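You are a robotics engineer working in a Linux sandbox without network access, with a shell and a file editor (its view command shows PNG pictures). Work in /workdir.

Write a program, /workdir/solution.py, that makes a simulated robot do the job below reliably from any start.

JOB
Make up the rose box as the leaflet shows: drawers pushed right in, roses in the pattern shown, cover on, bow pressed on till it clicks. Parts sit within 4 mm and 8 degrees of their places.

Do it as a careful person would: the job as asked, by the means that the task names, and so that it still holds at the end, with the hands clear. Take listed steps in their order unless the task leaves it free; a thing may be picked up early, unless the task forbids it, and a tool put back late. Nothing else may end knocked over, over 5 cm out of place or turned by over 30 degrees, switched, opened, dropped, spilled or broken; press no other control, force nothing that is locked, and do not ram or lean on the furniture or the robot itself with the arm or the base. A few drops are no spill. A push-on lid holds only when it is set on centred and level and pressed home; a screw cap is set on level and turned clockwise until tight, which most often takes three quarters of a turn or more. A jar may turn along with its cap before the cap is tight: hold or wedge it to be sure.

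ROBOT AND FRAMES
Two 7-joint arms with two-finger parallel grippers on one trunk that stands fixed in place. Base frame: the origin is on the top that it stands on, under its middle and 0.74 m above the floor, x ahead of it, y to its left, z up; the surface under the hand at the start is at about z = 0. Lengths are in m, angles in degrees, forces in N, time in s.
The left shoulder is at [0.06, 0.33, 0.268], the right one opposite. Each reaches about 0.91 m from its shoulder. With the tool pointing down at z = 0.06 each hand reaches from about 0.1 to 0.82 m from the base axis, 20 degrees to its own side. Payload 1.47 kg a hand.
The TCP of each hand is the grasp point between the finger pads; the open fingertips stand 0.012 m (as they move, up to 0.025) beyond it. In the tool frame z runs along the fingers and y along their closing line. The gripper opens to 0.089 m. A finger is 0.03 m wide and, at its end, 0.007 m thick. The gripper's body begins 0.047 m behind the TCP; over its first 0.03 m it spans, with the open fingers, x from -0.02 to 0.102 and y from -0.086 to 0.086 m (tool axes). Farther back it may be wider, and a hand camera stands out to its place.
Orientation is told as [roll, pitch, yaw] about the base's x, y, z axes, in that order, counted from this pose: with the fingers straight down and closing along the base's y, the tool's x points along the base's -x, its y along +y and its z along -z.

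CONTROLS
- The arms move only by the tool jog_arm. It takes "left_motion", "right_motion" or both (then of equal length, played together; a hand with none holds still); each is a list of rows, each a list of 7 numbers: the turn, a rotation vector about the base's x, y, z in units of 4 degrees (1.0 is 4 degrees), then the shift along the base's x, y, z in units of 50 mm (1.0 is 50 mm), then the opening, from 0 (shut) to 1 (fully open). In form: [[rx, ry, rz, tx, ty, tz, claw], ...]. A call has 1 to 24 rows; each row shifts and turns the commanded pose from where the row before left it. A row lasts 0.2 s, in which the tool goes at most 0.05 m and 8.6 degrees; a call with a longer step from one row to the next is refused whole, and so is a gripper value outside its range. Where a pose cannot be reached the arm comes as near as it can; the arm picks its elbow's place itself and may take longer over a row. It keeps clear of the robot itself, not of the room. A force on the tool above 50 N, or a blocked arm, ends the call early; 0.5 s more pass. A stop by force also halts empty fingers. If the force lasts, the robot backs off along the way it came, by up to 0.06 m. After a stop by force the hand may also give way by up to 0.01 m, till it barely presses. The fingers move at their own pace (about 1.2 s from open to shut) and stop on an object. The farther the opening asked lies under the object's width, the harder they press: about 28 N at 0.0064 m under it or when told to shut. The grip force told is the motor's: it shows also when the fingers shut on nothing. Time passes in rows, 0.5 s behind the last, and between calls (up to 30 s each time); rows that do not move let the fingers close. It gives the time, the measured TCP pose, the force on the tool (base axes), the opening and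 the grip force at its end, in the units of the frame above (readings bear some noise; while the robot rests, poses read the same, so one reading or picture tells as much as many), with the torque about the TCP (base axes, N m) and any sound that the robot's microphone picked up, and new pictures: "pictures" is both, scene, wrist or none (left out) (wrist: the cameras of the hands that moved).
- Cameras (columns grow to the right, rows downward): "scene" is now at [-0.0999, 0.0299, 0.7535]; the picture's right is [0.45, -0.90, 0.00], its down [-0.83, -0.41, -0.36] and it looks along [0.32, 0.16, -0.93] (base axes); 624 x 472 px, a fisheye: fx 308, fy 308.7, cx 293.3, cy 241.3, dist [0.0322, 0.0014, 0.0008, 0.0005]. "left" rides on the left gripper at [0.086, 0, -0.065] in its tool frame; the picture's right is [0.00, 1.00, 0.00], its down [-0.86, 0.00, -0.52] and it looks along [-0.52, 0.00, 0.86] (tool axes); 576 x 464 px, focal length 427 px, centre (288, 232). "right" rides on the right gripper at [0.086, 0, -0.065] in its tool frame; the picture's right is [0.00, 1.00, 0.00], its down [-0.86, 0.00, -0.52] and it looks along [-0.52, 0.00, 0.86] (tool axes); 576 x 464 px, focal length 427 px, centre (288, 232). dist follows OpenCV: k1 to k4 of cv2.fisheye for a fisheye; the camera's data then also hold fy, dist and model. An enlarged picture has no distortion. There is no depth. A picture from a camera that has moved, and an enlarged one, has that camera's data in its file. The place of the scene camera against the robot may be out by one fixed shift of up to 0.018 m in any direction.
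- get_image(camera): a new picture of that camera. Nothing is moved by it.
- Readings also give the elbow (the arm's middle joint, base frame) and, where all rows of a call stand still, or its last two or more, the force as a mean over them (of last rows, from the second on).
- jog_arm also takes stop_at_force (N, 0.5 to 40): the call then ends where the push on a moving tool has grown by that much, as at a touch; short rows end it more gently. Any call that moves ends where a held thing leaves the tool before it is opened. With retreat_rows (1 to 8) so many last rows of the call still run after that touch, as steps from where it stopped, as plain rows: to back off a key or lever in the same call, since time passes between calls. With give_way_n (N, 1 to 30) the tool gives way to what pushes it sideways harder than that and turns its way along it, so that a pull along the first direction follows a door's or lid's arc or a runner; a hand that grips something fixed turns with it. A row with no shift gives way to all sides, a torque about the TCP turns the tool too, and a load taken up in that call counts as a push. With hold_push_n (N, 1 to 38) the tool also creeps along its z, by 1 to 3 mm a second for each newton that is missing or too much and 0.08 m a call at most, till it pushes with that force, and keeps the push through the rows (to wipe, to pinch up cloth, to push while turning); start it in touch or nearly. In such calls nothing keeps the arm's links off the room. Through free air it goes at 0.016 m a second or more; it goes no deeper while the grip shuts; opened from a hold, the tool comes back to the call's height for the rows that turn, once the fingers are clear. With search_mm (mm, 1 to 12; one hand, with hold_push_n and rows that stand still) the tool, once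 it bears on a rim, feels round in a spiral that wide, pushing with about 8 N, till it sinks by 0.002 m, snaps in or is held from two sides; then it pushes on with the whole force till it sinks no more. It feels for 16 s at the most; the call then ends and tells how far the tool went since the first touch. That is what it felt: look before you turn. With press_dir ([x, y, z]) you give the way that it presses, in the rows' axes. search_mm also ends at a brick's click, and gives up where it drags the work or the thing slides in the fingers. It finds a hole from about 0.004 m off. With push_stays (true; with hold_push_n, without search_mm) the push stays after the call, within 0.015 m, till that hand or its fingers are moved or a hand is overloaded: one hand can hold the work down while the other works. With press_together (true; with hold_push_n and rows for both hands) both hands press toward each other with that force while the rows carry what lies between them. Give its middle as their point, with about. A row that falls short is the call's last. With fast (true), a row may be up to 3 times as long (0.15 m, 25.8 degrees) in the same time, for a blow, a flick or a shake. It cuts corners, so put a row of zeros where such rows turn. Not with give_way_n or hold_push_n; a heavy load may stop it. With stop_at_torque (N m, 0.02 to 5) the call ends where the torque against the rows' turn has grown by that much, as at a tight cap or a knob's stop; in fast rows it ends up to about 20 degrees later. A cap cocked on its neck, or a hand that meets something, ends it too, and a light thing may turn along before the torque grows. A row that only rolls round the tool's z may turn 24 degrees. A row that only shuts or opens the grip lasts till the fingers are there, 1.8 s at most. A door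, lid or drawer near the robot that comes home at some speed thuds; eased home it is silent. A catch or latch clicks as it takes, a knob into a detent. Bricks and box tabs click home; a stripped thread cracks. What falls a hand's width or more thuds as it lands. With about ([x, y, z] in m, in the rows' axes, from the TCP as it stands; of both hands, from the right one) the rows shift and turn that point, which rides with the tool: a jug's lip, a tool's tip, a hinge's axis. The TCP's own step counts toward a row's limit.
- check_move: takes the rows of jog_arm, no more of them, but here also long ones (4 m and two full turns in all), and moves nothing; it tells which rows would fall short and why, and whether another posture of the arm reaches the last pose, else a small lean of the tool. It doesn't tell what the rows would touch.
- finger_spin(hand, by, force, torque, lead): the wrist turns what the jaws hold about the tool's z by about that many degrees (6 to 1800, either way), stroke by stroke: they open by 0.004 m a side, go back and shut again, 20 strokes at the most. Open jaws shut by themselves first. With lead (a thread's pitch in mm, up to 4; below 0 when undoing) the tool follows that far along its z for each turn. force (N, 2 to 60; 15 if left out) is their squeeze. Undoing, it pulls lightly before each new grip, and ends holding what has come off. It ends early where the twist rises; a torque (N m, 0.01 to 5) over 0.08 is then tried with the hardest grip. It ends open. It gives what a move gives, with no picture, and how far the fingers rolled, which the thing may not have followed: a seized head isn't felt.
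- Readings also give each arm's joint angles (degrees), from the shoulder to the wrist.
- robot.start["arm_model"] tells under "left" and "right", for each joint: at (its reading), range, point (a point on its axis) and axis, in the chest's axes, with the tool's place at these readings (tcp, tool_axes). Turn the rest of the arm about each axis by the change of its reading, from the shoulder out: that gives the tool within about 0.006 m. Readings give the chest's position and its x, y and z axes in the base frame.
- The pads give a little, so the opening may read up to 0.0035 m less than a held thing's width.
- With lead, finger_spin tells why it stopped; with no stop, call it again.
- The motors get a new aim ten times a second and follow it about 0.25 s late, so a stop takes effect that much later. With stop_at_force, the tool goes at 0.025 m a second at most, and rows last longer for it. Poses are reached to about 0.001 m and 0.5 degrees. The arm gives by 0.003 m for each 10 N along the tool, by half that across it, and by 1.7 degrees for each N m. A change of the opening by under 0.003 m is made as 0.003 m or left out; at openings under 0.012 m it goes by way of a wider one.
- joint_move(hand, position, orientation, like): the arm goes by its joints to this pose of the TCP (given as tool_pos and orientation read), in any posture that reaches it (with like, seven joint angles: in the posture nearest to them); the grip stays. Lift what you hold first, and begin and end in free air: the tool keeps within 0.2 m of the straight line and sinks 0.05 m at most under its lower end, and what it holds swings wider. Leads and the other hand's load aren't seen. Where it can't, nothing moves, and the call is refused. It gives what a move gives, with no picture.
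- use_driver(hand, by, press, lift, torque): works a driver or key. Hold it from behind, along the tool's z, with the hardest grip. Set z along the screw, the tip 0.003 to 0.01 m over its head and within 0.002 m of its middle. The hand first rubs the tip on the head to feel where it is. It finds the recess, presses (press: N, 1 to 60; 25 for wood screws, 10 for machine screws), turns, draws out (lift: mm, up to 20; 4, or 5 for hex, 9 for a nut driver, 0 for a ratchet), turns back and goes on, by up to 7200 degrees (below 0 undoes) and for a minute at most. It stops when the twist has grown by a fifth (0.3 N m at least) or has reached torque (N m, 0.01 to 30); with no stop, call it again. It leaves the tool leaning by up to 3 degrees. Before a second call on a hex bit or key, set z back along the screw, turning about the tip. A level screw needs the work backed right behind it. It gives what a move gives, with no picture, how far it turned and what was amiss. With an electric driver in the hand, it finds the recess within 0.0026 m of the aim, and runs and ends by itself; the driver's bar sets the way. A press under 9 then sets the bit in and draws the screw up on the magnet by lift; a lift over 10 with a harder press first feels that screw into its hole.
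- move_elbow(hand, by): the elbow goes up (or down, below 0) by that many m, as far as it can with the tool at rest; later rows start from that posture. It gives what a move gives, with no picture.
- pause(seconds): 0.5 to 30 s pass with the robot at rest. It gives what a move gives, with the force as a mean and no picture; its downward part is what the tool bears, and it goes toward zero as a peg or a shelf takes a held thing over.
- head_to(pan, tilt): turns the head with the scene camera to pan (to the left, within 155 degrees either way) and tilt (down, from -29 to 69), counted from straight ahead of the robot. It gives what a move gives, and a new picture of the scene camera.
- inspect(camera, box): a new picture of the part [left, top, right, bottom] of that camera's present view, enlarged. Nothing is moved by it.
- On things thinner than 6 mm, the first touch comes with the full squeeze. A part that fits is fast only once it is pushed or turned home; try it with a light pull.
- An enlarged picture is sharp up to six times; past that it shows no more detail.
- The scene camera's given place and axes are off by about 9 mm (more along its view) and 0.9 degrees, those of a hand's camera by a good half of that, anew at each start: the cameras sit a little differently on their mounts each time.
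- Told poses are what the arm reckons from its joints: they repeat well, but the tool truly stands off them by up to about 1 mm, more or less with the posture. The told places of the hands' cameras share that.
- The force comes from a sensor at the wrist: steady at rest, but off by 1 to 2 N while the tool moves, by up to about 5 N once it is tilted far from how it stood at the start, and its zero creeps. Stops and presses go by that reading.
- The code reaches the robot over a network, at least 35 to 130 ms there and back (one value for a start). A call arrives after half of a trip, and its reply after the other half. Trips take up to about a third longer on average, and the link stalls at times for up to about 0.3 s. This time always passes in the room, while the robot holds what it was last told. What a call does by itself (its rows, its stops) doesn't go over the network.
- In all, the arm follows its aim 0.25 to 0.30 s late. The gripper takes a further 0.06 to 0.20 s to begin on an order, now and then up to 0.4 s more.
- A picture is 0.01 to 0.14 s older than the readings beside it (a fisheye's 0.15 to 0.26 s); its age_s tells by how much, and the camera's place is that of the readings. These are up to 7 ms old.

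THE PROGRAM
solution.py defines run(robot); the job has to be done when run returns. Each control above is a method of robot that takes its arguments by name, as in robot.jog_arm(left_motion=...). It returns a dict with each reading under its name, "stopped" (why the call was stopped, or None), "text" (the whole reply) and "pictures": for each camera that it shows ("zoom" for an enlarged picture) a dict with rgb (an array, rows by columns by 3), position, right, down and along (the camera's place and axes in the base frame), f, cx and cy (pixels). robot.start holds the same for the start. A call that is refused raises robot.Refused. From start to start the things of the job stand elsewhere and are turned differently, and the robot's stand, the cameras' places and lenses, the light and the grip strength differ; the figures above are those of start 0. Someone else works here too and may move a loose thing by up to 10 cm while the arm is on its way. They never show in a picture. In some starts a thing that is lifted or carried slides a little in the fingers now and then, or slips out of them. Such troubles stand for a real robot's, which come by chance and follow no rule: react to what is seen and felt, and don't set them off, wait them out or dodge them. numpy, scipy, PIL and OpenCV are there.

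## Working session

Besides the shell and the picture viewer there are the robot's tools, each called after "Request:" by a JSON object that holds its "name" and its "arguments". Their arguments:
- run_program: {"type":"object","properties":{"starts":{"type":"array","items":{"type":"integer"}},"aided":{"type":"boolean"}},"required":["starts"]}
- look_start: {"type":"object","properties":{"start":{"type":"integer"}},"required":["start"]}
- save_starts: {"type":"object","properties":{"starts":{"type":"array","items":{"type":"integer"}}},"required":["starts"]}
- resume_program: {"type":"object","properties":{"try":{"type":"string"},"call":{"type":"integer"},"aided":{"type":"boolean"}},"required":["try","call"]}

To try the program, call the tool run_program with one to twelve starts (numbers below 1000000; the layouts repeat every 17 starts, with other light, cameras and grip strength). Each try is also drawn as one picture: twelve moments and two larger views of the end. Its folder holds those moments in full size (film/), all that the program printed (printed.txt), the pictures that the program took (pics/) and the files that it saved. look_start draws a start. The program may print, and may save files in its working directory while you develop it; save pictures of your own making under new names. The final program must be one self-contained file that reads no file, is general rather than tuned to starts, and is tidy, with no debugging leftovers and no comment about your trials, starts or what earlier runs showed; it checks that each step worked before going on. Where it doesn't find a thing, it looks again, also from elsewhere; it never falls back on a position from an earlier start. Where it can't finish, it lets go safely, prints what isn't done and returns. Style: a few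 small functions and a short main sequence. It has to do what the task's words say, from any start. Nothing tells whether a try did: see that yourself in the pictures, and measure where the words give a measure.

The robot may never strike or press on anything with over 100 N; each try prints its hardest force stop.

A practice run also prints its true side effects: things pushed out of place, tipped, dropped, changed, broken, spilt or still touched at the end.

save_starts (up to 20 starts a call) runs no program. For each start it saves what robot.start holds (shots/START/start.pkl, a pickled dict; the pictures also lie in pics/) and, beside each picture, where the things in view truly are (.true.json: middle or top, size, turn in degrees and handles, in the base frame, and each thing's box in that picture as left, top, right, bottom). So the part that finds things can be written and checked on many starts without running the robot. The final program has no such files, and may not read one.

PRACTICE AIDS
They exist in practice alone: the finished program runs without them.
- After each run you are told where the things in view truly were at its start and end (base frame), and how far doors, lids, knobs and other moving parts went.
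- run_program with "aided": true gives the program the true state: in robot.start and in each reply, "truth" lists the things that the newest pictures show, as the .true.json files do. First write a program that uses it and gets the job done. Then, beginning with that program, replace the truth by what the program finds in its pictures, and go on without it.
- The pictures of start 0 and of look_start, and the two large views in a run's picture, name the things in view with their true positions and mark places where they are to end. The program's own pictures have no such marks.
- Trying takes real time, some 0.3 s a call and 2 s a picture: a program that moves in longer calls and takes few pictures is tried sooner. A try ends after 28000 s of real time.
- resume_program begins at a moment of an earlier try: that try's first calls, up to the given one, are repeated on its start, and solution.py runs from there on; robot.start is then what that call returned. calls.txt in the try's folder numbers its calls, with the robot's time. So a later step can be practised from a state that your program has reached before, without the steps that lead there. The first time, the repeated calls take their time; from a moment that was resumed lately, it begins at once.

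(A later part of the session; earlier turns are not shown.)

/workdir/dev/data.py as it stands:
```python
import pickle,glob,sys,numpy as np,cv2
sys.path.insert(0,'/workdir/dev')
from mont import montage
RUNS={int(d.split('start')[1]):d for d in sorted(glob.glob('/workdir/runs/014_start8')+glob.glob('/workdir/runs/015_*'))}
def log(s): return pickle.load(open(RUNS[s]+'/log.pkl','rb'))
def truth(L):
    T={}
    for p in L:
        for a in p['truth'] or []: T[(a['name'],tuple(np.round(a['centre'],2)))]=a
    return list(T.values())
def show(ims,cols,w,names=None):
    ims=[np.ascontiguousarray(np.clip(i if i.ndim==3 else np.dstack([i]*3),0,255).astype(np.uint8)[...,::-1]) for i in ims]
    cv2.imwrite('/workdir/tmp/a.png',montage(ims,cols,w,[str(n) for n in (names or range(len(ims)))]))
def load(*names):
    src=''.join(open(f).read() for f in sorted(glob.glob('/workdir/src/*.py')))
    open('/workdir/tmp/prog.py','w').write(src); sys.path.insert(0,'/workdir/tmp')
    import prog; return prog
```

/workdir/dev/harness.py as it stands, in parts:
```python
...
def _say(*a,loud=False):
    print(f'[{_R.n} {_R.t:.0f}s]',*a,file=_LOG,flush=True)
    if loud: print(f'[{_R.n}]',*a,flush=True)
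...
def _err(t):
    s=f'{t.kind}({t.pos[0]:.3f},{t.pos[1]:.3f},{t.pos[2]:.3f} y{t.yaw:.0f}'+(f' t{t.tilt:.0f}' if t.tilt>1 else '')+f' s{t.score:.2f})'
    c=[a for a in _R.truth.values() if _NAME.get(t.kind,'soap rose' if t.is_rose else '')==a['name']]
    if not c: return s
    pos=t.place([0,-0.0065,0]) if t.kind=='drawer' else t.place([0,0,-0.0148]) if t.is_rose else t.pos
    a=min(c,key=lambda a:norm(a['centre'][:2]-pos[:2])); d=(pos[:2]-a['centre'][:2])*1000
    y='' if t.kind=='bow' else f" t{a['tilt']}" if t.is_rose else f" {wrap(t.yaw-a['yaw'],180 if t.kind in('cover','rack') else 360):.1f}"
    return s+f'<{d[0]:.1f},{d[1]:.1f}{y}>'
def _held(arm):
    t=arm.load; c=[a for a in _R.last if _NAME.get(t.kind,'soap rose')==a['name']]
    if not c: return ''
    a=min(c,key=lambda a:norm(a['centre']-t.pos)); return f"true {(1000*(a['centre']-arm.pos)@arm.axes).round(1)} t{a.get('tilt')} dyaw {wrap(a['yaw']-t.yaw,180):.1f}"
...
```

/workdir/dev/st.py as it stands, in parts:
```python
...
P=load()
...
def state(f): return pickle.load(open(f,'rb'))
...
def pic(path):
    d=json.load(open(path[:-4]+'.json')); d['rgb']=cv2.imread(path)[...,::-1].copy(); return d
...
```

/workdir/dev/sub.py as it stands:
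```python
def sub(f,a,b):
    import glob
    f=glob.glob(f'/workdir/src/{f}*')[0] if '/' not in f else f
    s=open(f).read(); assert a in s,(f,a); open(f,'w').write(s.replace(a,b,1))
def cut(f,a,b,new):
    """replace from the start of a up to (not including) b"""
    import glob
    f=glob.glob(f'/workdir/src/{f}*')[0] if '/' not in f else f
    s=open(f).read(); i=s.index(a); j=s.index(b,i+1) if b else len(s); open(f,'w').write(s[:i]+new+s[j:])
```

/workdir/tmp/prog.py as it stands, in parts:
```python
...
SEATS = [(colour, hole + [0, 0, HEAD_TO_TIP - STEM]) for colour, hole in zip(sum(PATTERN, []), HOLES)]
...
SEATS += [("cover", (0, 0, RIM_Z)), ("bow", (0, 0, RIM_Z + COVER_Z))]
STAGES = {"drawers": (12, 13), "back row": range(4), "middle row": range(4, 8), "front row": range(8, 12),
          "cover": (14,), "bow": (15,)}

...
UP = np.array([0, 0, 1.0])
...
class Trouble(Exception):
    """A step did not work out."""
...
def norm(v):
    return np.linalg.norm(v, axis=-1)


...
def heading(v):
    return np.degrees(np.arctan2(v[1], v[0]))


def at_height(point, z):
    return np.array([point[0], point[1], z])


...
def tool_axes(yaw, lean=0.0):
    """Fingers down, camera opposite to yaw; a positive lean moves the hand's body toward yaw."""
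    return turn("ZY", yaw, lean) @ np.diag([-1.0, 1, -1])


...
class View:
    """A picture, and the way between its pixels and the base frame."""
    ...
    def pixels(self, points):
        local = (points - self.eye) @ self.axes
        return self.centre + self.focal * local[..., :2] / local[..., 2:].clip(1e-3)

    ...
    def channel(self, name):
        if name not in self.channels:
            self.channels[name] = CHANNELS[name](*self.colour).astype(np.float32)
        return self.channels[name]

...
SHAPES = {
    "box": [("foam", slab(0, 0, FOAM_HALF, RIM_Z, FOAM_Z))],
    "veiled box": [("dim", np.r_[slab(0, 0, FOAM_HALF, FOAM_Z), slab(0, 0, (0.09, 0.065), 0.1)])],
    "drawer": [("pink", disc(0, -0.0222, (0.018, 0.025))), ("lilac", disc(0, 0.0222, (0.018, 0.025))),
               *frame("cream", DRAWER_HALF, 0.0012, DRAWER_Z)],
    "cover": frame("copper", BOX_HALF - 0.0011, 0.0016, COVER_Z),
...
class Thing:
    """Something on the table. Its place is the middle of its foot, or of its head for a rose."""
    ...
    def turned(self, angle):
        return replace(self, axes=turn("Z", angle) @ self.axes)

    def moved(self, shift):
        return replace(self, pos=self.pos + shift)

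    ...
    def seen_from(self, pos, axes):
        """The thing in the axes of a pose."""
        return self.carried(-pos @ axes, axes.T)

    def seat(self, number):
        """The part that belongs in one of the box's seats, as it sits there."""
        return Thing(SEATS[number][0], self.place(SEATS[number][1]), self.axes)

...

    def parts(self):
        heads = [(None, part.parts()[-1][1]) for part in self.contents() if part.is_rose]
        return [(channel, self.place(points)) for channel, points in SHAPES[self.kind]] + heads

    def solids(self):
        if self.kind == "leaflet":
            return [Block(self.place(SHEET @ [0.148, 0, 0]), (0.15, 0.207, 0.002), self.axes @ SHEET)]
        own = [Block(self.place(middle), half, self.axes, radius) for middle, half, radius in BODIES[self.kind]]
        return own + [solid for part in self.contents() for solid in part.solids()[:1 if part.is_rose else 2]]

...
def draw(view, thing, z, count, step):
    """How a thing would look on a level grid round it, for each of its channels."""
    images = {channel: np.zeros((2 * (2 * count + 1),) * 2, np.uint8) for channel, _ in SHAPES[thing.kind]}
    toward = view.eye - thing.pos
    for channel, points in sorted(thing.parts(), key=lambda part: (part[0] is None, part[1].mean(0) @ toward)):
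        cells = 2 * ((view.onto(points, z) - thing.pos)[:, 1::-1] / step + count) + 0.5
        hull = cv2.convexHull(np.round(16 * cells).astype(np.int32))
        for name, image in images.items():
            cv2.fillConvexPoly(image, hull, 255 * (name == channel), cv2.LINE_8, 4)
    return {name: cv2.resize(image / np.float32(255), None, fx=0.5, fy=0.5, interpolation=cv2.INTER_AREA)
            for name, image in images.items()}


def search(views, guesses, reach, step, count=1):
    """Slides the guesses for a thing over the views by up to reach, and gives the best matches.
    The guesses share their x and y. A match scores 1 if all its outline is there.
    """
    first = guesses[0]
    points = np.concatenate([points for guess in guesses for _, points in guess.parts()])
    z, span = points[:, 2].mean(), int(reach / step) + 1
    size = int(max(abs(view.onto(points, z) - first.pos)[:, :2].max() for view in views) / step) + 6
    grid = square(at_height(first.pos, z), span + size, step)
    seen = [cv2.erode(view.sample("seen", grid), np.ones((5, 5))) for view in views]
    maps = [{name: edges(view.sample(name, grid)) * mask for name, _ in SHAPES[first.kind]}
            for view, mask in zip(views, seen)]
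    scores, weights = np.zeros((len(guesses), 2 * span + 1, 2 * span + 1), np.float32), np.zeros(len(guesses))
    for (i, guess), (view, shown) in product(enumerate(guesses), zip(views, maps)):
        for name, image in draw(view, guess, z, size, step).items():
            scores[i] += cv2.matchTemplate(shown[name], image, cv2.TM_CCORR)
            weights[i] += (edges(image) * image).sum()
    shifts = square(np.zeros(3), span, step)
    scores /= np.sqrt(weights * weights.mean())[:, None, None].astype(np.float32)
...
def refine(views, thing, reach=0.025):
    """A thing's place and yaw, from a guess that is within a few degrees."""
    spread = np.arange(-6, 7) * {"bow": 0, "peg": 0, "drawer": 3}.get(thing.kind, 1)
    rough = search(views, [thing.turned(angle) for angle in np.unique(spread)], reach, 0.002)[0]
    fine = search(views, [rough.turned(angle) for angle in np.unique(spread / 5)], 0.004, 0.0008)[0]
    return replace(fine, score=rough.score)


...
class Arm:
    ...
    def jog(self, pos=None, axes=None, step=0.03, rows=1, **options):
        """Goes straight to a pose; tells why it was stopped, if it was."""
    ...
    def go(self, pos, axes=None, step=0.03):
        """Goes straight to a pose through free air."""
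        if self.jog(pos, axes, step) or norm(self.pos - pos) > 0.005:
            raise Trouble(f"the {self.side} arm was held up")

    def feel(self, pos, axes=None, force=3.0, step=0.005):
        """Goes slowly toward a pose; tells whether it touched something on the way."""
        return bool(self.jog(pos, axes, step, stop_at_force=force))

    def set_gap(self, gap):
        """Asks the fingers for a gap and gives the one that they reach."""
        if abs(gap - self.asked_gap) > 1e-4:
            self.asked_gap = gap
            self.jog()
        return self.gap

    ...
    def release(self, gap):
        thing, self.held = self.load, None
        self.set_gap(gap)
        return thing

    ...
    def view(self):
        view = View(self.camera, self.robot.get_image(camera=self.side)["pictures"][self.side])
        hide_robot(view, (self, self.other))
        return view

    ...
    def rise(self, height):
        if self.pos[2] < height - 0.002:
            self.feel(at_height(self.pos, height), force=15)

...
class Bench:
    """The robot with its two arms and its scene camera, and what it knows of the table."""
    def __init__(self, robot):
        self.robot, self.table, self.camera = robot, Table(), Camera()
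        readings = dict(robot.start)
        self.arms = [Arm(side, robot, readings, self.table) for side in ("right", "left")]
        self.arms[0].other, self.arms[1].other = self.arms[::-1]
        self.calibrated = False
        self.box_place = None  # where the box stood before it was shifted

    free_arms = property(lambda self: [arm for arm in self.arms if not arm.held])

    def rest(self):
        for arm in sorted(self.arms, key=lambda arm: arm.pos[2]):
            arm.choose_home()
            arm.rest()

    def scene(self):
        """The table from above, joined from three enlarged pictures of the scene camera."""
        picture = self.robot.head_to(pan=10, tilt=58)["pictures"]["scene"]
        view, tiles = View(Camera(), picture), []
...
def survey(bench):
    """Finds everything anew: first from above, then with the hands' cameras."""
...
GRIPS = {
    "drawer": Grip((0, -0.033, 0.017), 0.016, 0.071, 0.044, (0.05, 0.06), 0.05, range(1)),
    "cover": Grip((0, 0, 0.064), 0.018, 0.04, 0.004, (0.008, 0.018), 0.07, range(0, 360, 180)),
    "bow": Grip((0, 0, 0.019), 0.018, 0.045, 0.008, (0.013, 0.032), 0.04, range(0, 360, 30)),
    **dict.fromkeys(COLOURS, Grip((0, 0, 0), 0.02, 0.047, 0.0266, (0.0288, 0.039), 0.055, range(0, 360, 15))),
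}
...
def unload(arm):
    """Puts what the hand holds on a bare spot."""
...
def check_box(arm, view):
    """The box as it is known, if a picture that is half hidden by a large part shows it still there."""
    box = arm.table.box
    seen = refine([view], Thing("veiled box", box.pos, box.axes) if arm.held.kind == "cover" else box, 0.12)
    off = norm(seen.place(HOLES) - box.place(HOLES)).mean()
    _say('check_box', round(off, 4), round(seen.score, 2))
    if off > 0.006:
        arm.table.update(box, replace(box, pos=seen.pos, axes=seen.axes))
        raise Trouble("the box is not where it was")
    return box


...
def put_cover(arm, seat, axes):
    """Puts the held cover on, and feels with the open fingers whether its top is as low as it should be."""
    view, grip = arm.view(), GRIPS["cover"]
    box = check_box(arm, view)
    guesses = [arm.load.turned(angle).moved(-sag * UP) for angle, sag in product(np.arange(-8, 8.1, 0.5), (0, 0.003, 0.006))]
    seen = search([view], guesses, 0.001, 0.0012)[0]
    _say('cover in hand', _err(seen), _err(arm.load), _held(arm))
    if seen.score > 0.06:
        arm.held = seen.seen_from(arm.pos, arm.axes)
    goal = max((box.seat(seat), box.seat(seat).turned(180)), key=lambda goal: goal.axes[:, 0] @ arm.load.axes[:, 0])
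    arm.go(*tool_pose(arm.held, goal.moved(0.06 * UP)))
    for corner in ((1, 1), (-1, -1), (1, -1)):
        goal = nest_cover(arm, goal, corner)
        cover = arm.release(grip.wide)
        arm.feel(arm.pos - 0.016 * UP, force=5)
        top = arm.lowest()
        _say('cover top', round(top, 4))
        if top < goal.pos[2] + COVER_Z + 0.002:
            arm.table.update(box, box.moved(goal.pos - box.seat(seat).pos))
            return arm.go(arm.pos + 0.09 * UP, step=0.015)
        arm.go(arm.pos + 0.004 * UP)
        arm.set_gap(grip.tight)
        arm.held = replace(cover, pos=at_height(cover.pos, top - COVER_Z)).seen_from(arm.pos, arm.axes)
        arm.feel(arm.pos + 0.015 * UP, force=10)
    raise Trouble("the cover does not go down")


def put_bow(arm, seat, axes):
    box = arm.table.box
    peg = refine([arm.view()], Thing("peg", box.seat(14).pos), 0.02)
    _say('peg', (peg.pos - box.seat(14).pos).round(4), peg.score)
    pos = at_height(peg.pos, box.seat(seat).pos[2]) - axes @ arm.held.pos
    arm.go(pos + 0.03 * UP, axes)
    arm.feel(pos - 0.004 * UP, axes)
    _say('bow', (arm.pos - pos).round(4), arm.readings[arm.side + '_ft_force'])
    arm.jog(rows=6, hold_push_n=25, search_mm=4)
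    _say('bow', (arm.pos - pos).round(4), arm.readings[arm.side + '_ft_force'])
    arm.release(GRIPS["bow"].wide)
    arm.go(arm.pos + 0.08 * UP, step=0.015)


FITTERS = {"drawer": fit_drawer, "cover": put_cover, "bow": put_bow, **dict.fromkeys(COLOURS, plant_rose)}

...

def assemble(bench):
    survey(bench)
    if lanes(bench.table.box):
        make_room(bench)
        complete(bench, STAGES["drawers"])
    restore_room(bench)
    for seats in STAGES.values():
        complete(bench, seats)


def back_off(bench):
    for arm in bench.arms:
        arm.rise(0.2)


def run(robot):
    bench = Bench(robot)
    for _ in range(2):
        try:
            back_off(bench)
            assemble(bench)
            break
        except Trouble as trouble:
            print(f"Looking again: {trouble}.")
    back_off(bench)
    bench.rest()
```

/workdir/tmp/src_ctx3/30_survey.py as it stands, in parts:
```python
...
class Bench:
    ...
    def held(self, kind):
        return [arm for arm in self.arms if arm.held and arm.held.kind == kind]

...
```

```bash
cd /workdir && cat dev/harness.py dev/build.py dev/sub.py dev/st.py dev/w2.py
```

```text
# ================================================================ dev harness
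import pickle as _pk, time as _time, os as _os, traceback as _tb
class _Proxy:
    def __init__(s, robot): s._r=robot; s.n=0; s.start=robot.start; s.Refused=robot.Refused; s.truth={}; s.t=0; s.texts=[]; s._note(robot.start)
    def _note(s,r):
        s.last=r.get('truth') or getattr(s,'__dict__').get('last',[])
        for a in r.get('truth') or []:
            s.truth={k:v for k,v in s.truth.items() if not (v['name']==a['name'] and (a['name'] not in('soap rose','soap drawer') or norm(np.subtract(v['centre'],a['centre']))<0.02))}
            s.truth[id(a)]=a
        s.t=r.get('time',s.t)
    def __getattr__(s,name):
        f=getattr(s._r,name)
        def g(**k):
            s.n+=1
            try: r=f(**k)
            except s.Refused as e: _say('REFUSED',name,k.get('hand'),np.round(k.get('position',0),2),np.round(k.get('like',0)),str(e)[:60]); raise
            s._note(r); side=k.get('hand') or ('left' if 'left_motion' in k else 'right' if 'right_motion' in k else None)
            if side:
                _pk.dump(dict(n=s.n,name=name,side=side,k=k,r={a:b for a,b in r.items() if a not in('pictures','text','truth')}),_MOVES); _MOVES.flush()
            for l in r['text'].split('\n'):
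                if l.startswith(('left_','right_','chest','head','time','stops so far','hardest press')) or 'changed by as much' in l or 'picture' in l or not l.strip() or l.startswith('taken') or 'of its own' in l or 'joints allow' in l: continue
                _say('   text:',l[:160],loud='leant' in l or 'blocked' in l or 'limit' in l)
            if _ABORT and ('leant' in r['text'] or 'blocked' in r['text']): raise SystemExit
            return r
        return g
_R=None; _T0=_time.time()
_LOG=open('log.txt','w'); _MOVES=open('moves.pkl','wb')
def _say(*a,loud=False):
    print(f'[{_R.n} {_R.t:.0f}s]',*a,file=_LOG,flush=True)
    if loud: print(f'[{_R.n}]',*a,flush=True)
_NAME={'box':'rose box','drawer':'soap drawer','cover':'clear cover','bow':'dotted bow','rack':'rose carrier'}
def _err(t):
    s=f'{t.kind}({t.pos[0]:.3f},{t.pos[1]:.3f},{t.pos[2]:.3f} y{t.yaw:.0f}'+(f' t{t.tilt:.0f}' if t.tilt>1 else '')+f' s{t.score:.2f})'
    c=[a for a in _R.truth.values() if _NAME.get(t.kind,'soap rose' if t.is_rose else '')==a['name']]
    if not c: return s
    pos=t.place([0,-0.0065,0]) if t.kind=='drawer' else t.place([0,0,-0.0148]) if t.is_rose else t.pos
    a=min(c,key=lambda a:norm(a['centre'][:2]-pos[:2])); d=(pos[:2]-a['centre'][:2])*1000
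    y='' if t.kind=='bow' else f" t{a['tilt']}" if t.is_rose else f" {wrap(t.yaw-a['yaw'],180 if t.kind in('cover','rack') else 360):.1f}"
    return s+f'<{d[0]:.1f},{d[1]:.1f}{y}>'
def _held(arm):
    t=arm.load; c=[a for a in _R.last if _NAME.get(t.kind,'soap rose')==a['name']]
    if not c: return ''
    a=min(c,key=lambda a:norm(a['centre']-t.pos)); return f"true {(1000*(a['centre']-arm.pos)@arm.axes).round(1)} t{a.get('tilt')} dyaw {wrap(a['yaw']-t.yaw,180):.1f}"
def _fmt(a):
    if isinstance(a,Thing): return _err(a)
    if isinstance(a,Arm): return a.side
    if isinstance(a,Move): return f'Move({a.arm.side} c{a.cost:.1f} {a.poses[-1][0].round(3)} lean{np.degrees(np.arccos(-a.poses[-1][1][2,2])):.0f})'
    if isinstance(a,(list,tuple)): return '['+' '.join(_fmt(b) for b in a)+']'
    if isinstance(a,np.ndarray): return str(a.round(4))
    if isinstance(a,float): return f'{a:.4f}'
    if isinstance(a,dict): return '{%d}'%len(a)
    if isinstance(a,(int,str,bool,type(None))): return str(a)
    return ''
def _trace(name):
    if name not in globals(): return
    f=globals()[name]
    def g(*a,**k):
        r=f(*a,**k); _say(name,*[_fmt(b) for b in a if not isinstance(b,(list,Table))],'->',_fmt(r)); return r
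    globals()[name]=g
_ti=Trouble.__init__
def _tinit(s,*a):
    _ti(s,*a); _say('TROUBLE',*a,'|',' < '.join(f'{f.name}:{f.lineno}' for f in _tb.extract_stack()[-2:-6:-1] if f.name!='g'),loud=True)
Trouble.__init__=_tinit
def _save(bench,tag):
    r=bench.robot; rd=bench.arms[0].readings; rd.pop('pictures',None)
    for o in (bench,*bench.arms): o.robot=None
    _pk.dump(_plain(bench),open(f'state_{r.n}_{tag}.pkl','wb'))
    for o in (bench,*bench.arms): o.robot=r
import sys as _sys, types as _ty
def _plain(b):
    m=_sys.modules.setdefault('prog',_ty.ModuleType('prog'))
    for c in (Bench,Table,Arm,Camera,Thing,Block,Move): c.__module__='prog'; setattr(m,c.__name__,c)
    return b
def _drawers():
    b=[a for a in _R.last if a['name']=='rose box']
    if b:
        B=Thing('box',np.array(b[0]['centre']),turn('Z',b[0]['yaw'])); d=[B.local(np.array(a['centre'])) for a in _R.last if a['name']=='soap drawer']
        d=[round(1000*(p[1]+0.0375),1) for p in d if abs(p[0])<0.06 and abs(p[1])<0.07]
        if d: _say('drawers at',d)
def _checkpoint(name):
    if name not in globals(): return
    f=globals()[name]
    def g(bench,*a,**k):
        _say(f'== {name}',*[_fmt(b) for b in a],f'real {_time.time()-_T0:.0f} cpu {_time.process_time():.0f}'); _save(bench,name); _drawers(); return f(bench,*a,**k)
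    globals()[name]=g
_survey=survey
def survey(bench):
    _save(bench,'survey'); _survey(bench); t=bench.table
    _say('surveyed walls',[round(float(abs(w.centre).max()-2),2) for w in t.walls],'missing',{k:n-len(t.all(k)) for k,n in wanted(bench).items() if n!=len(t.all(k))},f'real {_time.time()-_T0:.0f}s')
    open('surveys.txt','a').write(' '.join(_err(x) for x in t.things)+'\n'); _save(bench,'surveyed')
for _n in _TRACE: _trace(_n)
for _n in ('fetch','make_room','restore_room'): _checkpoint(_n)
_run=run if 'run' in globals() else None
def run(robot):
    global _R, Bench, survey
    _R=_Proxy(robot)
    if _RESUME:
        _plain(None); b=_pk.load(open(_RESUME,'rb')); _R.n=int(_RESUME.split('state_')[1].split('_')[0])
        for o in (b,*b.arms): o.robot=_R
        for w in b.table.walls[:0]: pass
        b.arms[0].readings.update({k:v for k,v in robot.start.items() if k!='pictures'})
        init=Bench.__init__; Bench.__init__=lambda s,r: s.__dict__.update(b.__dict__)
        real=survey
        def survey(bench):
            global survey
            survey=real
            if 'survey.pkl' in _RESUME: real(bench)
    if _ONLY: exec(_ONLY,{**globals(),'bench':Bench(_R)})
    else:
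        try: _run(_R)
        except SystemExit: pass
    _say(f'END real {_time.time()-_T0:.0f}s cpu {_time.process_time():.0f}s',loud=True)
"""build.py [--final] [--resume pkl] [--only code] [--trace a,b]"""
import argparse,glob
p=argparse.ArgumentParser(); p.add_argument('--final',action='store_true'); p.add_argument('--resume',default=''); p.add_argument('--only',default=''); p.add_argument('--trace',default=''); p.add_argument('--abort',action='store_true')
a=p.parse_args()
src=''.join(open(f).read() for f in sorted(glob.glob('/workdir/src/*.py')))
if not a.final:
    import os
    if a.only.endswith('.py'): a.only=open(a.only).read()
    src+=f"\n_RESUME={(os.path.abspath(a.resume) if a.resume else '')!r}; _ONLY={a.only!r}; _ABORT={a.abort}; _TRACE={[t for t in a.trace.split(',') if t]!r}\n"+open('/workdir/dev/harness.py').read()
open('/workdir/solution.py','w').write(src); compile(src,'solution.py','exec'); print(len(src.split('\n')),'lines')
def sub(f,a,b):
    import glob
    f=glob.glob(f'/workdir/src/{f}*')[0] if '/' not in f else f
    s=open(f).read(); assert a in s,(f,a); open(f,'w').write(s.replace(a,b,1))
def cut(f,a,b,new):
    """replace from the start of a up to (not including) b"""
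    import glob
    f=glob.glob(f'/workdir/src/{f}*')[0] if '/' not in f else f
    s=open(f).read(); i=s.index(a); j=s.index(b,i+1) if b else len(s); open(f,'w').write(s[:i]+new+s[j:])
import sys,pickle,json,glob,numpy as np,cv2
sys.path.insert(0,'/workdir/dev')
from data import load,show
P=load()
P._say=print; P._fmt=lambda l:[t.kind for t in l]; P._err=lambda t:t.kind
def state(f): return pickle.load(open(f,'rb'))
def plot(b,extra=(),scale=1):
    t=b.table; g=t.grid
    im=np.full(g.shape,255,np.uint8); im[~t.known]=(190,190,190); im[t.clutter]=(0,0,0)
    col={'box':(0,150,0),'drawer':(255,0,255),'cover':(0,150,255),'bow':(220,200,0),'rack':(140,80,0),'red':(255,0,0),'white':(100,200,200),'purple':(120,0,200),'leaflet':(255,150,150),'lane':(0,255,0)}
    for w in t.walls+P.STAND: im[w.distance(g+[0,0,0.02])<0]=(120,120,120)
    for th in list(t.things)+list(extra):
        for z in (0.01,0.05,0.1)[:3 if th.kind=='leaflet' else 2]:
            im[P.clearance(np.insert(g+[0,0,z],3,0.003,-1),th.solids())<0]=col[th.kind]
    return im[75:240][::-1,::-1]
def pic(path):
    d=json.load(open(path[:-4]+'.json')); d['rgb']=cv2.imread(path)[...,::-1].copy(); return d
if __name__=='__main__':
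    bs=[state(f) for f in sys.argv[1:]]
    show([plot(b) for b in bs],min(len(bs),2),600,[f.split('/')[1] for f in sys.argv[1:]])
from st import *
b=state('/workdir/tmp/state_431_x.pkl'); arm=b.arms[0]
v=P.View(arm.camera,pic('/workdir/runs/022_start2/pics/484_right.png')); P.hide_robot(v,b.arms)
im=v.picture['rgb'].copy()
for ch,pts in arm.load.parts():
    a,c=pts[0],pts[-1]
    for p in v.pixels(np.linspace(a,c,30)): cv2.circle(im,tuple(int(x) for x in p.clip(-99,999)),1,(0,255,0),-1)
for sag in (0,0.003):
  print([round(P.search([v],[arm.load.turned(a).moved(-sag*P.UP)],0.001,0.0012)[0].score,3) for a in np.arange(-4,3,1)])
show([im,255*v.channel('copper')*v.channels['seen']+40*v.channels['seen']],2,576)
print({k:v for k,v in arm.readings.items() if not k.startswith(('left','right','chest','arm_model','truth','text'))})
```

```bash
cd /workdir/dev && cat > w3.py <<'EOF'
from st import *
b=state('/workdir/tmp/state_431_x.pkl'); arm=b.arms[0]
v=P.View(arm.camera,pic('/workdir/runs/022_start2/pics/484_right.png'))
for sag in (-0.003,0,0.003,0.006):
  print(sag,[round(P.search([v],[arm.load.turned(a).moved(-sag*P.UP)],0.001,0.0012)[0].score,3) for a in np.arange(-4,3,0.5)])
gs=[arm.load.turned(a).moved(-sag*P.UP) for a in np.arange(-8,8.1,0.5) for sag in (-0.003,0,0.003,0.006)]
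s=P.search([v],gs,0.001,0.0012)[0]; print(s.pos-arm.load.pos,s.yaw-arm.load.yaw,s.score)
im=v.picture['rgb'].copy()
for ch,pts in s.parts():
    a,c=pts[0],pts[-1]
    for p in v.pixels(np.linspace(a,c,30)): cv2.circle(im,tuple(int(x) for x in p.clip(-99,999)),1,(0,255,0),-1)
show([im,255*v.channel('copper')],2,576)
EOF
python3 w3.py; ls /workdir/runs | tail -5; cat /workdir/runs/025_start2/log.txt | tail -30
```

```text
-0.003 [0.028, 0.024, 0.021, 0.024, 0.027, 0.034, 0.045, 0.052, 0.052, 0.051, 0.045, 0.038, 0.03, 0.023]
0 [0.135, 0.156, 0.171, 0.174, 0.166, 0.141, 0.109, 0.075, 0.041, 0.014, -0.007, -0.019, -0.024, -0.025]
0.003 [0.04, 0.037, 0.032, 0.03, 0.03, 0.037, 0.044, 0.05, 0.056, 0.057, 0.052, 0.041, 0.03, 0.018]
0.006 [-0.046, -0.067, -0.084, -0.095, -0.099, -0.094, -0.085, -0.061, -0.04, -0.014, 0.009, 0.027, 0.039, 0.041]
[-0.00055284  0.0006      0.        ] -2.5 0.1733682742544605
021_start2
022_start2
023_start2
024_start2
025_start2
[431 617s] == restore_room real 0 cpu 0
[431 617s] drawers at [np.float64(-2.6), np.float64(-0.4)]
[433 618s] check_box 0.0051 0.61
[433 618s] cover in hand cover(0.312,-0.080,0.205 y91 s0.06)<-0.0,1.3 2.3> cover(0.312,-0.080,0.208 y91 s0.42)<-0.3,0.7 1.8> true [-1.3  0.2 45.1] t1 dyaw -1.8
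[435 622s] nest (0.003, 0.014, 1) False [ 0.0003 -0.0002 -0.0003]
[436 623s] nest (0.003, 0.002, 1) False [ 0.0002  0.0002 -0.0007]
[437 624s] nest (-0.004, 0.002, 1) False [-0.0005  0.0008  0.0003]
[438 625s] nest (-0.003, 0.003, 0) False [ 0.0002  0.0002 -0.0004]
[439 626s] nest (-0.003, -0.005, 0) True [0.001  0.0004 0.0019]
[441 629s] cover top 0.1198
[442 631s] == fetch [15] real 26 cpu 1
[442 631s] drawers at [np.float64(-2.5), np.float64(0.5)]
[442 631s] plan bow(0.459,-0.050,0.000 y0 s0.47) right 15 0.5 180
[447 635s] hover bow(0.458,-0.050,0.000 y0 s0.63) [-0.001  -0.0006  0.    ] 0.61
[454 645s] peg [-0.0001  0.0022  0.    ] 0.9944100975990295
[456 648s] bow [ 0.0014 -0.0003  0.0182] [0.1, -0.2, -0.3]
[457 653s]    text: the right tool went since the first touch: [-0.0023, -0.0029, -0.0185]
[457 653s]    text: heard: snap
[457 653s]    text: stopped in row 6 (right hand): it sank and bears again, or is held from two sides; the commanded pose is now the measured one
[457 653s] bow [-0.0012 -0.003  -0.0006] [-1.2, -1.1, 1.6]
[461 661s] END real 76s cpu 1s
```

View /workdir/tmp/a.png

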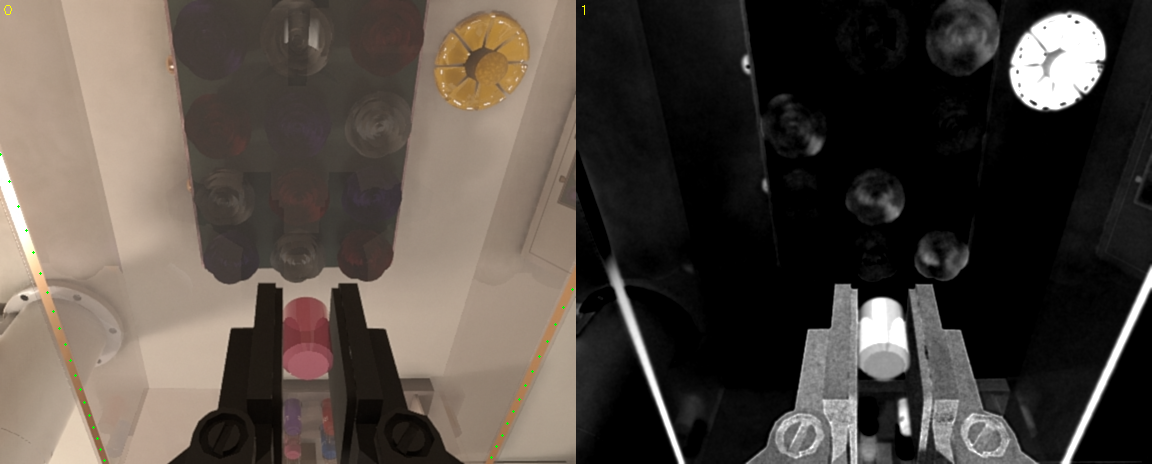

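```bash
cd /workdir/dev && cat > ed.py <<'EOF'
from sub import *
# seats by name
sub('00','''STAGES = {"drawers": (12, 13), "back row": range(4), "middle row": range(4, 8), "front row": range(8, 12),
          "cover": (14,), "bow": (15,)}''','''COVER, BOW = 14, 15
STAGES = {"drawers": (12, 13), "back row": range(4), "middle row": range(4, 8), "front row": range(8, 12),
          "cover": (COVER,), "bow": (BOW,)}''')
# channels come from the parts
sub('16','''    def parts(self):
        heads =''','''    def parts(self):
        if COVER in self.filled:
            return Thing("veiled box", self.pos, self.axes).parts() + self.seat(COVER).parts()
        heads =''')
sub('16','''    def solids(self):
        if self.kind == "leaflet":''','''    def channels(self):
        return {channel for channel, _ in self.parts() if channel}

    def solids(self):
        if self.kind == "leaflet":''')
sub('16','for channel, _ in SHAPES[thing.kind]}','for channel in thing.channels()}')
sub('16','for name, _ in SHAPES[first.kind]}','for name in first.channels()}')
# cover
cut('50','    view, grip = arm.view(), GRIPS["cover"]','    goal = max(','''    view, grip = arm.view(), GRIPS["cover"]
    box = check_box(arm, view)
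    guesses = [arm.load.turned(angle).moved(-sag * UP)
               for angle, sag in product(np.arange(-10, 10.1, 0.5), (-0.0015, 0, 0.0015, 0.003, 0.0045, 0.006))]
    seen = search([View(arm.camera, view.picture)], guesses, 0.001, 0.0012)[0]
    _say('cover in hand', _err(seen), _err(arm.load), _held(arm))
    if seen.score > 0.06:
        arm.held = seen.seen_from(arm.pos, arm.axes)
''')
sub('50','if off > 0.006:','if off > (0.01 if arm.held.kind == "cover" else 0.006):')
cut('50','def put_bow(','FITTERS =','''def press_home(arm, **options):
    """Presses down harder and harder; tells whether something clicked."""
    for force in (20, 30, 38):
        arm.jog(rows=8, hold_push_n=force, press_dir=[0, 0, -1], **options)
        _say('press', force, arm.pos, arm.readings[arm.side + '_ft_force'])
        if "snap" in arm.readings["text"] or "click" in arm.readings["text"]:
            return True
    return False


def put_bow(arm, seat, axes):
    """Feels the held bow onto the cover's peg and presses it till it clicks, with the shut fingers if need be."""
    box = arm.table.box
    peg = refine([arm.view()], Thing("peg", box.seat(COVER).pos), 0.02)
    shift = peg.pos - box.seat(COVER).pos
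    _say('peg', shift.round(4), peg.score, _held(arm))
    if peg.score < 0.3 or norm(shift) > 0.01:
        raise Trouble("the box is not where it was")
    pos = box.seat(seat).pos + shift / 2 - axes @ arm.held.pos
    arm.go(pos + 0.03 * UP, axes)
    arm.feel(pos - 0.004 * UP, axes)
    _say('bow', (arm.pos - pos).round(4), arm.readings[arm.side + '_ft_force'])
    clicked = press_home(arm, search_mm=6)
    _say('bow', (arm.pos - pos).round(4), arm.readings[arm.side + '_ft_force'])
    if not clicked and arm.pos[2] > pos[2] + 0.01:
        raise Trouble("the bow does not find its peg")
    bow = arm.release(GRIPS["bow"].wide)
    arm.go(arm.pos + 0.04 * UP, step=0.015)
    if not clicked:
        arm.set_gap(0)
        arm.go(at_height(bow.pos, arm.pos[2]), tool_axes(heading(-axes[:, 0])))
        clicked = arm.feel(arm.pos - 0.04 * UP) and press_home(arm)
    arm.go(arm.pos + 0.05 * UP, step=0.015)
    if not clicked:
        raise Trouble("the bow does not click")


''')
cut('90','def back_off(',None,'''def back_off(bench):
    for arm in bench.arms:
        arm.rise(0.2)


def leave(bench):
    """Puts down what the hands still hold, and takes them out of the way."""
    for step in [back_off] + [lambda _, arm=arm: arm.held and unload(arm) for arm in bench.arms] + [Bench.rest]:
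        try:
            step(bench)
        except Trouble as trouble:
            print(f"While leaving: {trouble}.")


def run(robot):
    bench, setbacks = Bench(robot), Counter()
    while len(bench.filled) < len(SEATS) and setbacks[len(bench.filled)] < 5:
        try:
            back_off(bench)
            assemble(bench)
        except Trouble as trouble:
            print(f"Looking again: {trouble}.")
            setbacks[len(bench.filled)] += 1
    leave(bench)
    undone = [name for name, seats in STAGES.items() if not bench.filled.issuperset(seats)]
    print(f"Not done: {', '.join(undone)}." if undone else "The rose box is made up.")
''')
sub('30','''    free_arms = property(lambda self: [arm for arm in self.arms if not arm.held])
''','''    free_arms = property(lambda self: [arm for arm in self.arms if not arm.held])
    filled = property(lambda self: self.table.box.filled if self.table.box else set())
''')
sub('90','''def assemble(bench):
    survey(bench)''','''def assemble(bench):
    if not bench.free_arms:
        unload(min(bench.arms, key=lambda arm: (arm.held.kind == "cover", arm.held.is_rose)))
    survey(bench)''')
EOF
python3 ed.py && cd .. && python3 dev/build.py
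```

```text
1930 lines
```

Request:
{"name": "run_program", "arguments": {"starts": [2,3], "aided": true}}

```text
start 2: the program ran to its end; ended at 1055 s after 805 calls; force stops 0; side effects: none; picture: runs/026_start2/film.png
truly, at the start (base frame, m): rose box middle [0.311, -0.097, 0.037], turned -89.0 degrees; soap drawer middle [0.493, -0.175, 0.015], turned -180.0 degrees; soap drawer middle [0.528, -0.34, 0.015], turned -178.0 degrees; soap rose middle [0.467, 0.242, 0.031], turned -55.0 degrees; soap rose middle [0.351, 0.111, 0.038], turned -99.0 degrees; soap rose middle [0.342, 0.054, 0.038], turned -99.0 degrees; soap rose middle [0.302, 0.177, 0.038], turned -99.0 degrees; soap rose middle [0.293, 0.12, 0.038], turned -99.0 degrees; soap rose middle [0.285, 0.062, 0.038], turned -99.0 degrees; soap rose middle [0.379, 0.269, 0.031], turned 111.0 degrees; soap rose middle [0.236, 0.128, 0.038], turned -99.0 degrees; soap rose middle [0.227, 0.071, 0.038], turned -99.0 degrees; soap rose middle [0.187, 0.194, 0.038], turned -99.0 degrees; soap rose middle [0.179, 0.137, 0.038], turned -99.0 degrees; soap rose middle [0.17, 0.08, 0.038], turned -99.0 degrees; clear cover middle [0.329, -0.316, 0.037], turned 2.0 degrees
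truly, at the end (base frame, m): rose box middle [0.309, -0.095, 0.037], turned -88.0 degrees; soap drawer middle [0.269, -0.046, 0.019], turned -87.0 degrees; soap drawer middle [0.273, -0.146, 0.019], turned -88.0 degrees; soap rose middle [0.361, -0.168, 0.078], turned -52.0 degrees; soap rose middle [0.357, -0.068, 0.078], turned -90.0 degrees; soap rose middle [0.359, -0.118, 0.078], turned -41.0 degrees; soap rose middle [0.31, -0.12, 0.078], turned -72.0 degrees; soap rose middle [0.305, -0.02, 0.078], turned -85.0 degrees; soap rose middle [0.308, -0.07, 0.078], turned -146.0 degrees; soap rose middle [0.355, -0.018, 0.078], turned 113.0 degrees; soap rose middle [0.311, -0.17, 0.078], turned -140.0 degrees; soap rose middle [0.255, -0.022, 0.078], turned -101.0 degrees; soap rose middle [0.257, -0.073, 0.078], turned -169.0 degrees; soap rose middle [0.26, -0.122, 0.078], turned -163.0 degrees; soap rose middle [0.261, -0.172, 0.078], turned -110.0 degrees; clear cover middle [0.309, -0.095, 0.103], turned -88.0 degrees
[324]    text: the left forearm leant on something, up to 27 N
[325]    text: the left forearm leant on something, up to 50 N
[325]    text: stopped in row 2 (left hand): the arm was blocked (forearm on something outside); the commanded pose is now the measured one
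[325] TROUBLE the left arm was held up | go:807 < take:1349 < fetch:1754
Looking again: the left arm was held up.
[326]    text: the left forearm leant on something, up to 53 N
[326]    text: stopped in row 3 (left hand): the arm was blocked (forearm on something outside); the commanded pose is now the measured one
[327]    text: the left forearm leant on something, up to 16 N
[356] TROUBLE a red rose is not where it was | hover:1327 < take:1332 < fetch:1754
Looking again: a red rose is not where it was.
[422] TROUBLE the right hand has lost hold of the cover | call:789 < jog:799 < go:806 < take:1349
Looking again: the right hand has lost hold of the cover.
[532] TROUBLE a cover is not where it was | hover:1327 < take:1332 < fetch:1754
Looking again: a cover is not where it was.
[620] TROUBLE a cover is not where it was | hover:1327 < take:1332 < fetch:1754
Looking again: a cover is not where it was.
[694] TROUBLE a cover is not where it was | hover:1327 < take:1332 < fetch:1754
Looking again: a cover is not where it was.
The rose box is made up.
[805] END real 899s cpu 105s

start 3: the program ran to its end; ended at 842 s after 536 calls; force stops 0; side effects: none; picture: runs/026_start3/film.png
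truly, at the start (base frame, m): rose box middle [0.303, -0.075, 0.037], turned -92.0 degrees; soap drawer middle [0.474, -0.119, 0.015], turned -167.0 degrees; soap drawer middle [0.52, -0.313, 0.015], turned 142.0 degrees; soap rose middle [0.507, 0.294, 0.031], turned -5.0 degrees; soap rose middle [0.422, 0.153, 0.038], turned -90.0 degrees; soap rose middle [0.422, 0.095, 0.038], turned -90.0 degrees; soap rose middle [0.421, 0.27, 0.031], turned 2.0 degrees; soap rose middle [0.364, 0.153, 0.038], turned -90.0 degrees; soap rose middle [0.364, 0.095, 0.038], turned -90.0 degrees; soap rose middle [0.306, 0.211, 0.038], turned -90.0 degrees; soap rose middle [0.306, 0.153, 0.038], turned -90.0 degrees; soap rose middle [0.306, 0.095, 0.038], turned -90.0 degrees; soap rose middle [0.333, 0.283, 0.031], turned 3.0 degrees; soap rose middle [0.135, 0.096, 0.031], turned 43.0 degrees; soap rose middle [0.248, 0.095, 0.038], turned -90.0 degrees; clear cover middle [0.338, -0.306, 0.037], turned -1.0 degrees
truly, at the end (base frame, m): rose box middle [0.309, -0.077, 0.037], turned -91.0 degrees; soap drawer middle [0.272, -0.027, 0.019], turned -90.0 degrees; soap drawer middle [0.271, -0.126, 0.019], turned -91.0 degrees; soap rose middle [0.309, -0.102, 0.078], turned -34.0 degrees; soap rose middle [0.259, -0.101, 0.078], turned -75.0 degrees; soap rose middle [0.258, -0.151, 0.078], turned -105.0 degrees; soap rose middle [0.358, -0.153, 0.078], turned 2.0 degrees; soap rose middle [0.308, -0.153, 0.078], turned -90.0 degrees; soap rose middle [0.309, -0.052, 0.078], turned -90.0 degrees; soap rose middle [0.306, 0.211, 0.038], turned -90.0 degrees; soap rose middle [0.31, -0.003, 0.078], turned -91.0 degrees; soap rose middle [0.358, -0.104, 0.078], turned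 -75.0 degrees; soap rose middle [0.36, -0.003, 0.078], turned 3.0 degrees; soap rose middle [0.359, -0.053, 0.078], turned 90.0 degrees; soap rose middle [0.26, -0.002, 0.078], turned -105.0 degrees; clear cover middle [0.338, -0.306, 0.037], turned -1.0 degrees
gin:972
Looking again: the left arm was held up.
[206]    text: the left forearm leant on something, up to 36 N
[206]    text: stopped in row 2 (left hand): the arm was blocked (forearm on something outside); the commanded pose is now the measured one
[206] TROUBLE the left arm was held up | go:807 < take:1349 < fetch:1754
Looking again: the left arm was held up.
[207]    text: the left forearm leant on something, up to 55 N
[207]    text: stopped in row 4 (left hand): the arm was blocked (forearm on something outside); the commanded pose is now the measured one
[208]    text: the left forearm leant on something, up to 15 N
[418]    text: the left forearm leant on something, up to 51 N
[418]    text: stopped (left hand): the arm was blocked (forearm on something outside); the commanded pose is now the measured one
[418] TROUBLE the left arm was held up | swing:913 < <genexpr>:933 < travel:933 < begin:972
Looking again: the left arm was held up.
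[446]    text: the left forearm leant on something, up to 45 N
[446]    text: stopped (left hand): the arm was blocked (forearm on something outside); the commanded pose is now the measured one
[446] TROUBLE the left arm was held up | swing:913 < <genexpr>:933 < travel:933 < begin:972
Looking again: the left arm was held up.
[475]    text: the left forearm leant on something, up to 39 N
[475]    text: stopped (left hand): the arm was blocked (forearm on something outside); the commanded pose is now the measured one
[475] TROUBLE the left arm was held up | swing:913 < <genexpr>:933 < travel:933 < begin:972
Looking again: the left arm was held up.
[504]    text: the left forearm leant on something, up to 28 N
[504]    text: stopped (left hand): the arm was blocked; the commanded pose is now the measured one
[504] TROUBLE the left arm was held up | swing:913 < <genexpr>:933 < travel:933 < begin:972
Looking again: the left arm was held up.
[533]    text: the left forearm leant on something, up to 18 N
[533]    text: stopped (left hand): the arm was blocked (forearm on something outside); the commanded pose is now the measured one
[533] TROUBLE the left arm was held up | swing:913 < <genexpr>:933 < travel:933 < begin:972
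Looking again: the left arm was held up.
[534]    text: the left forearm leant on something, up to 55 N
[534]    text: stopped in row 4 (left hand): the arm was blocked (forearm on something outside); the commanded pose is now the measured one
Not done: front row, cover, bow.
[536] END real 662s cpu 96s
```

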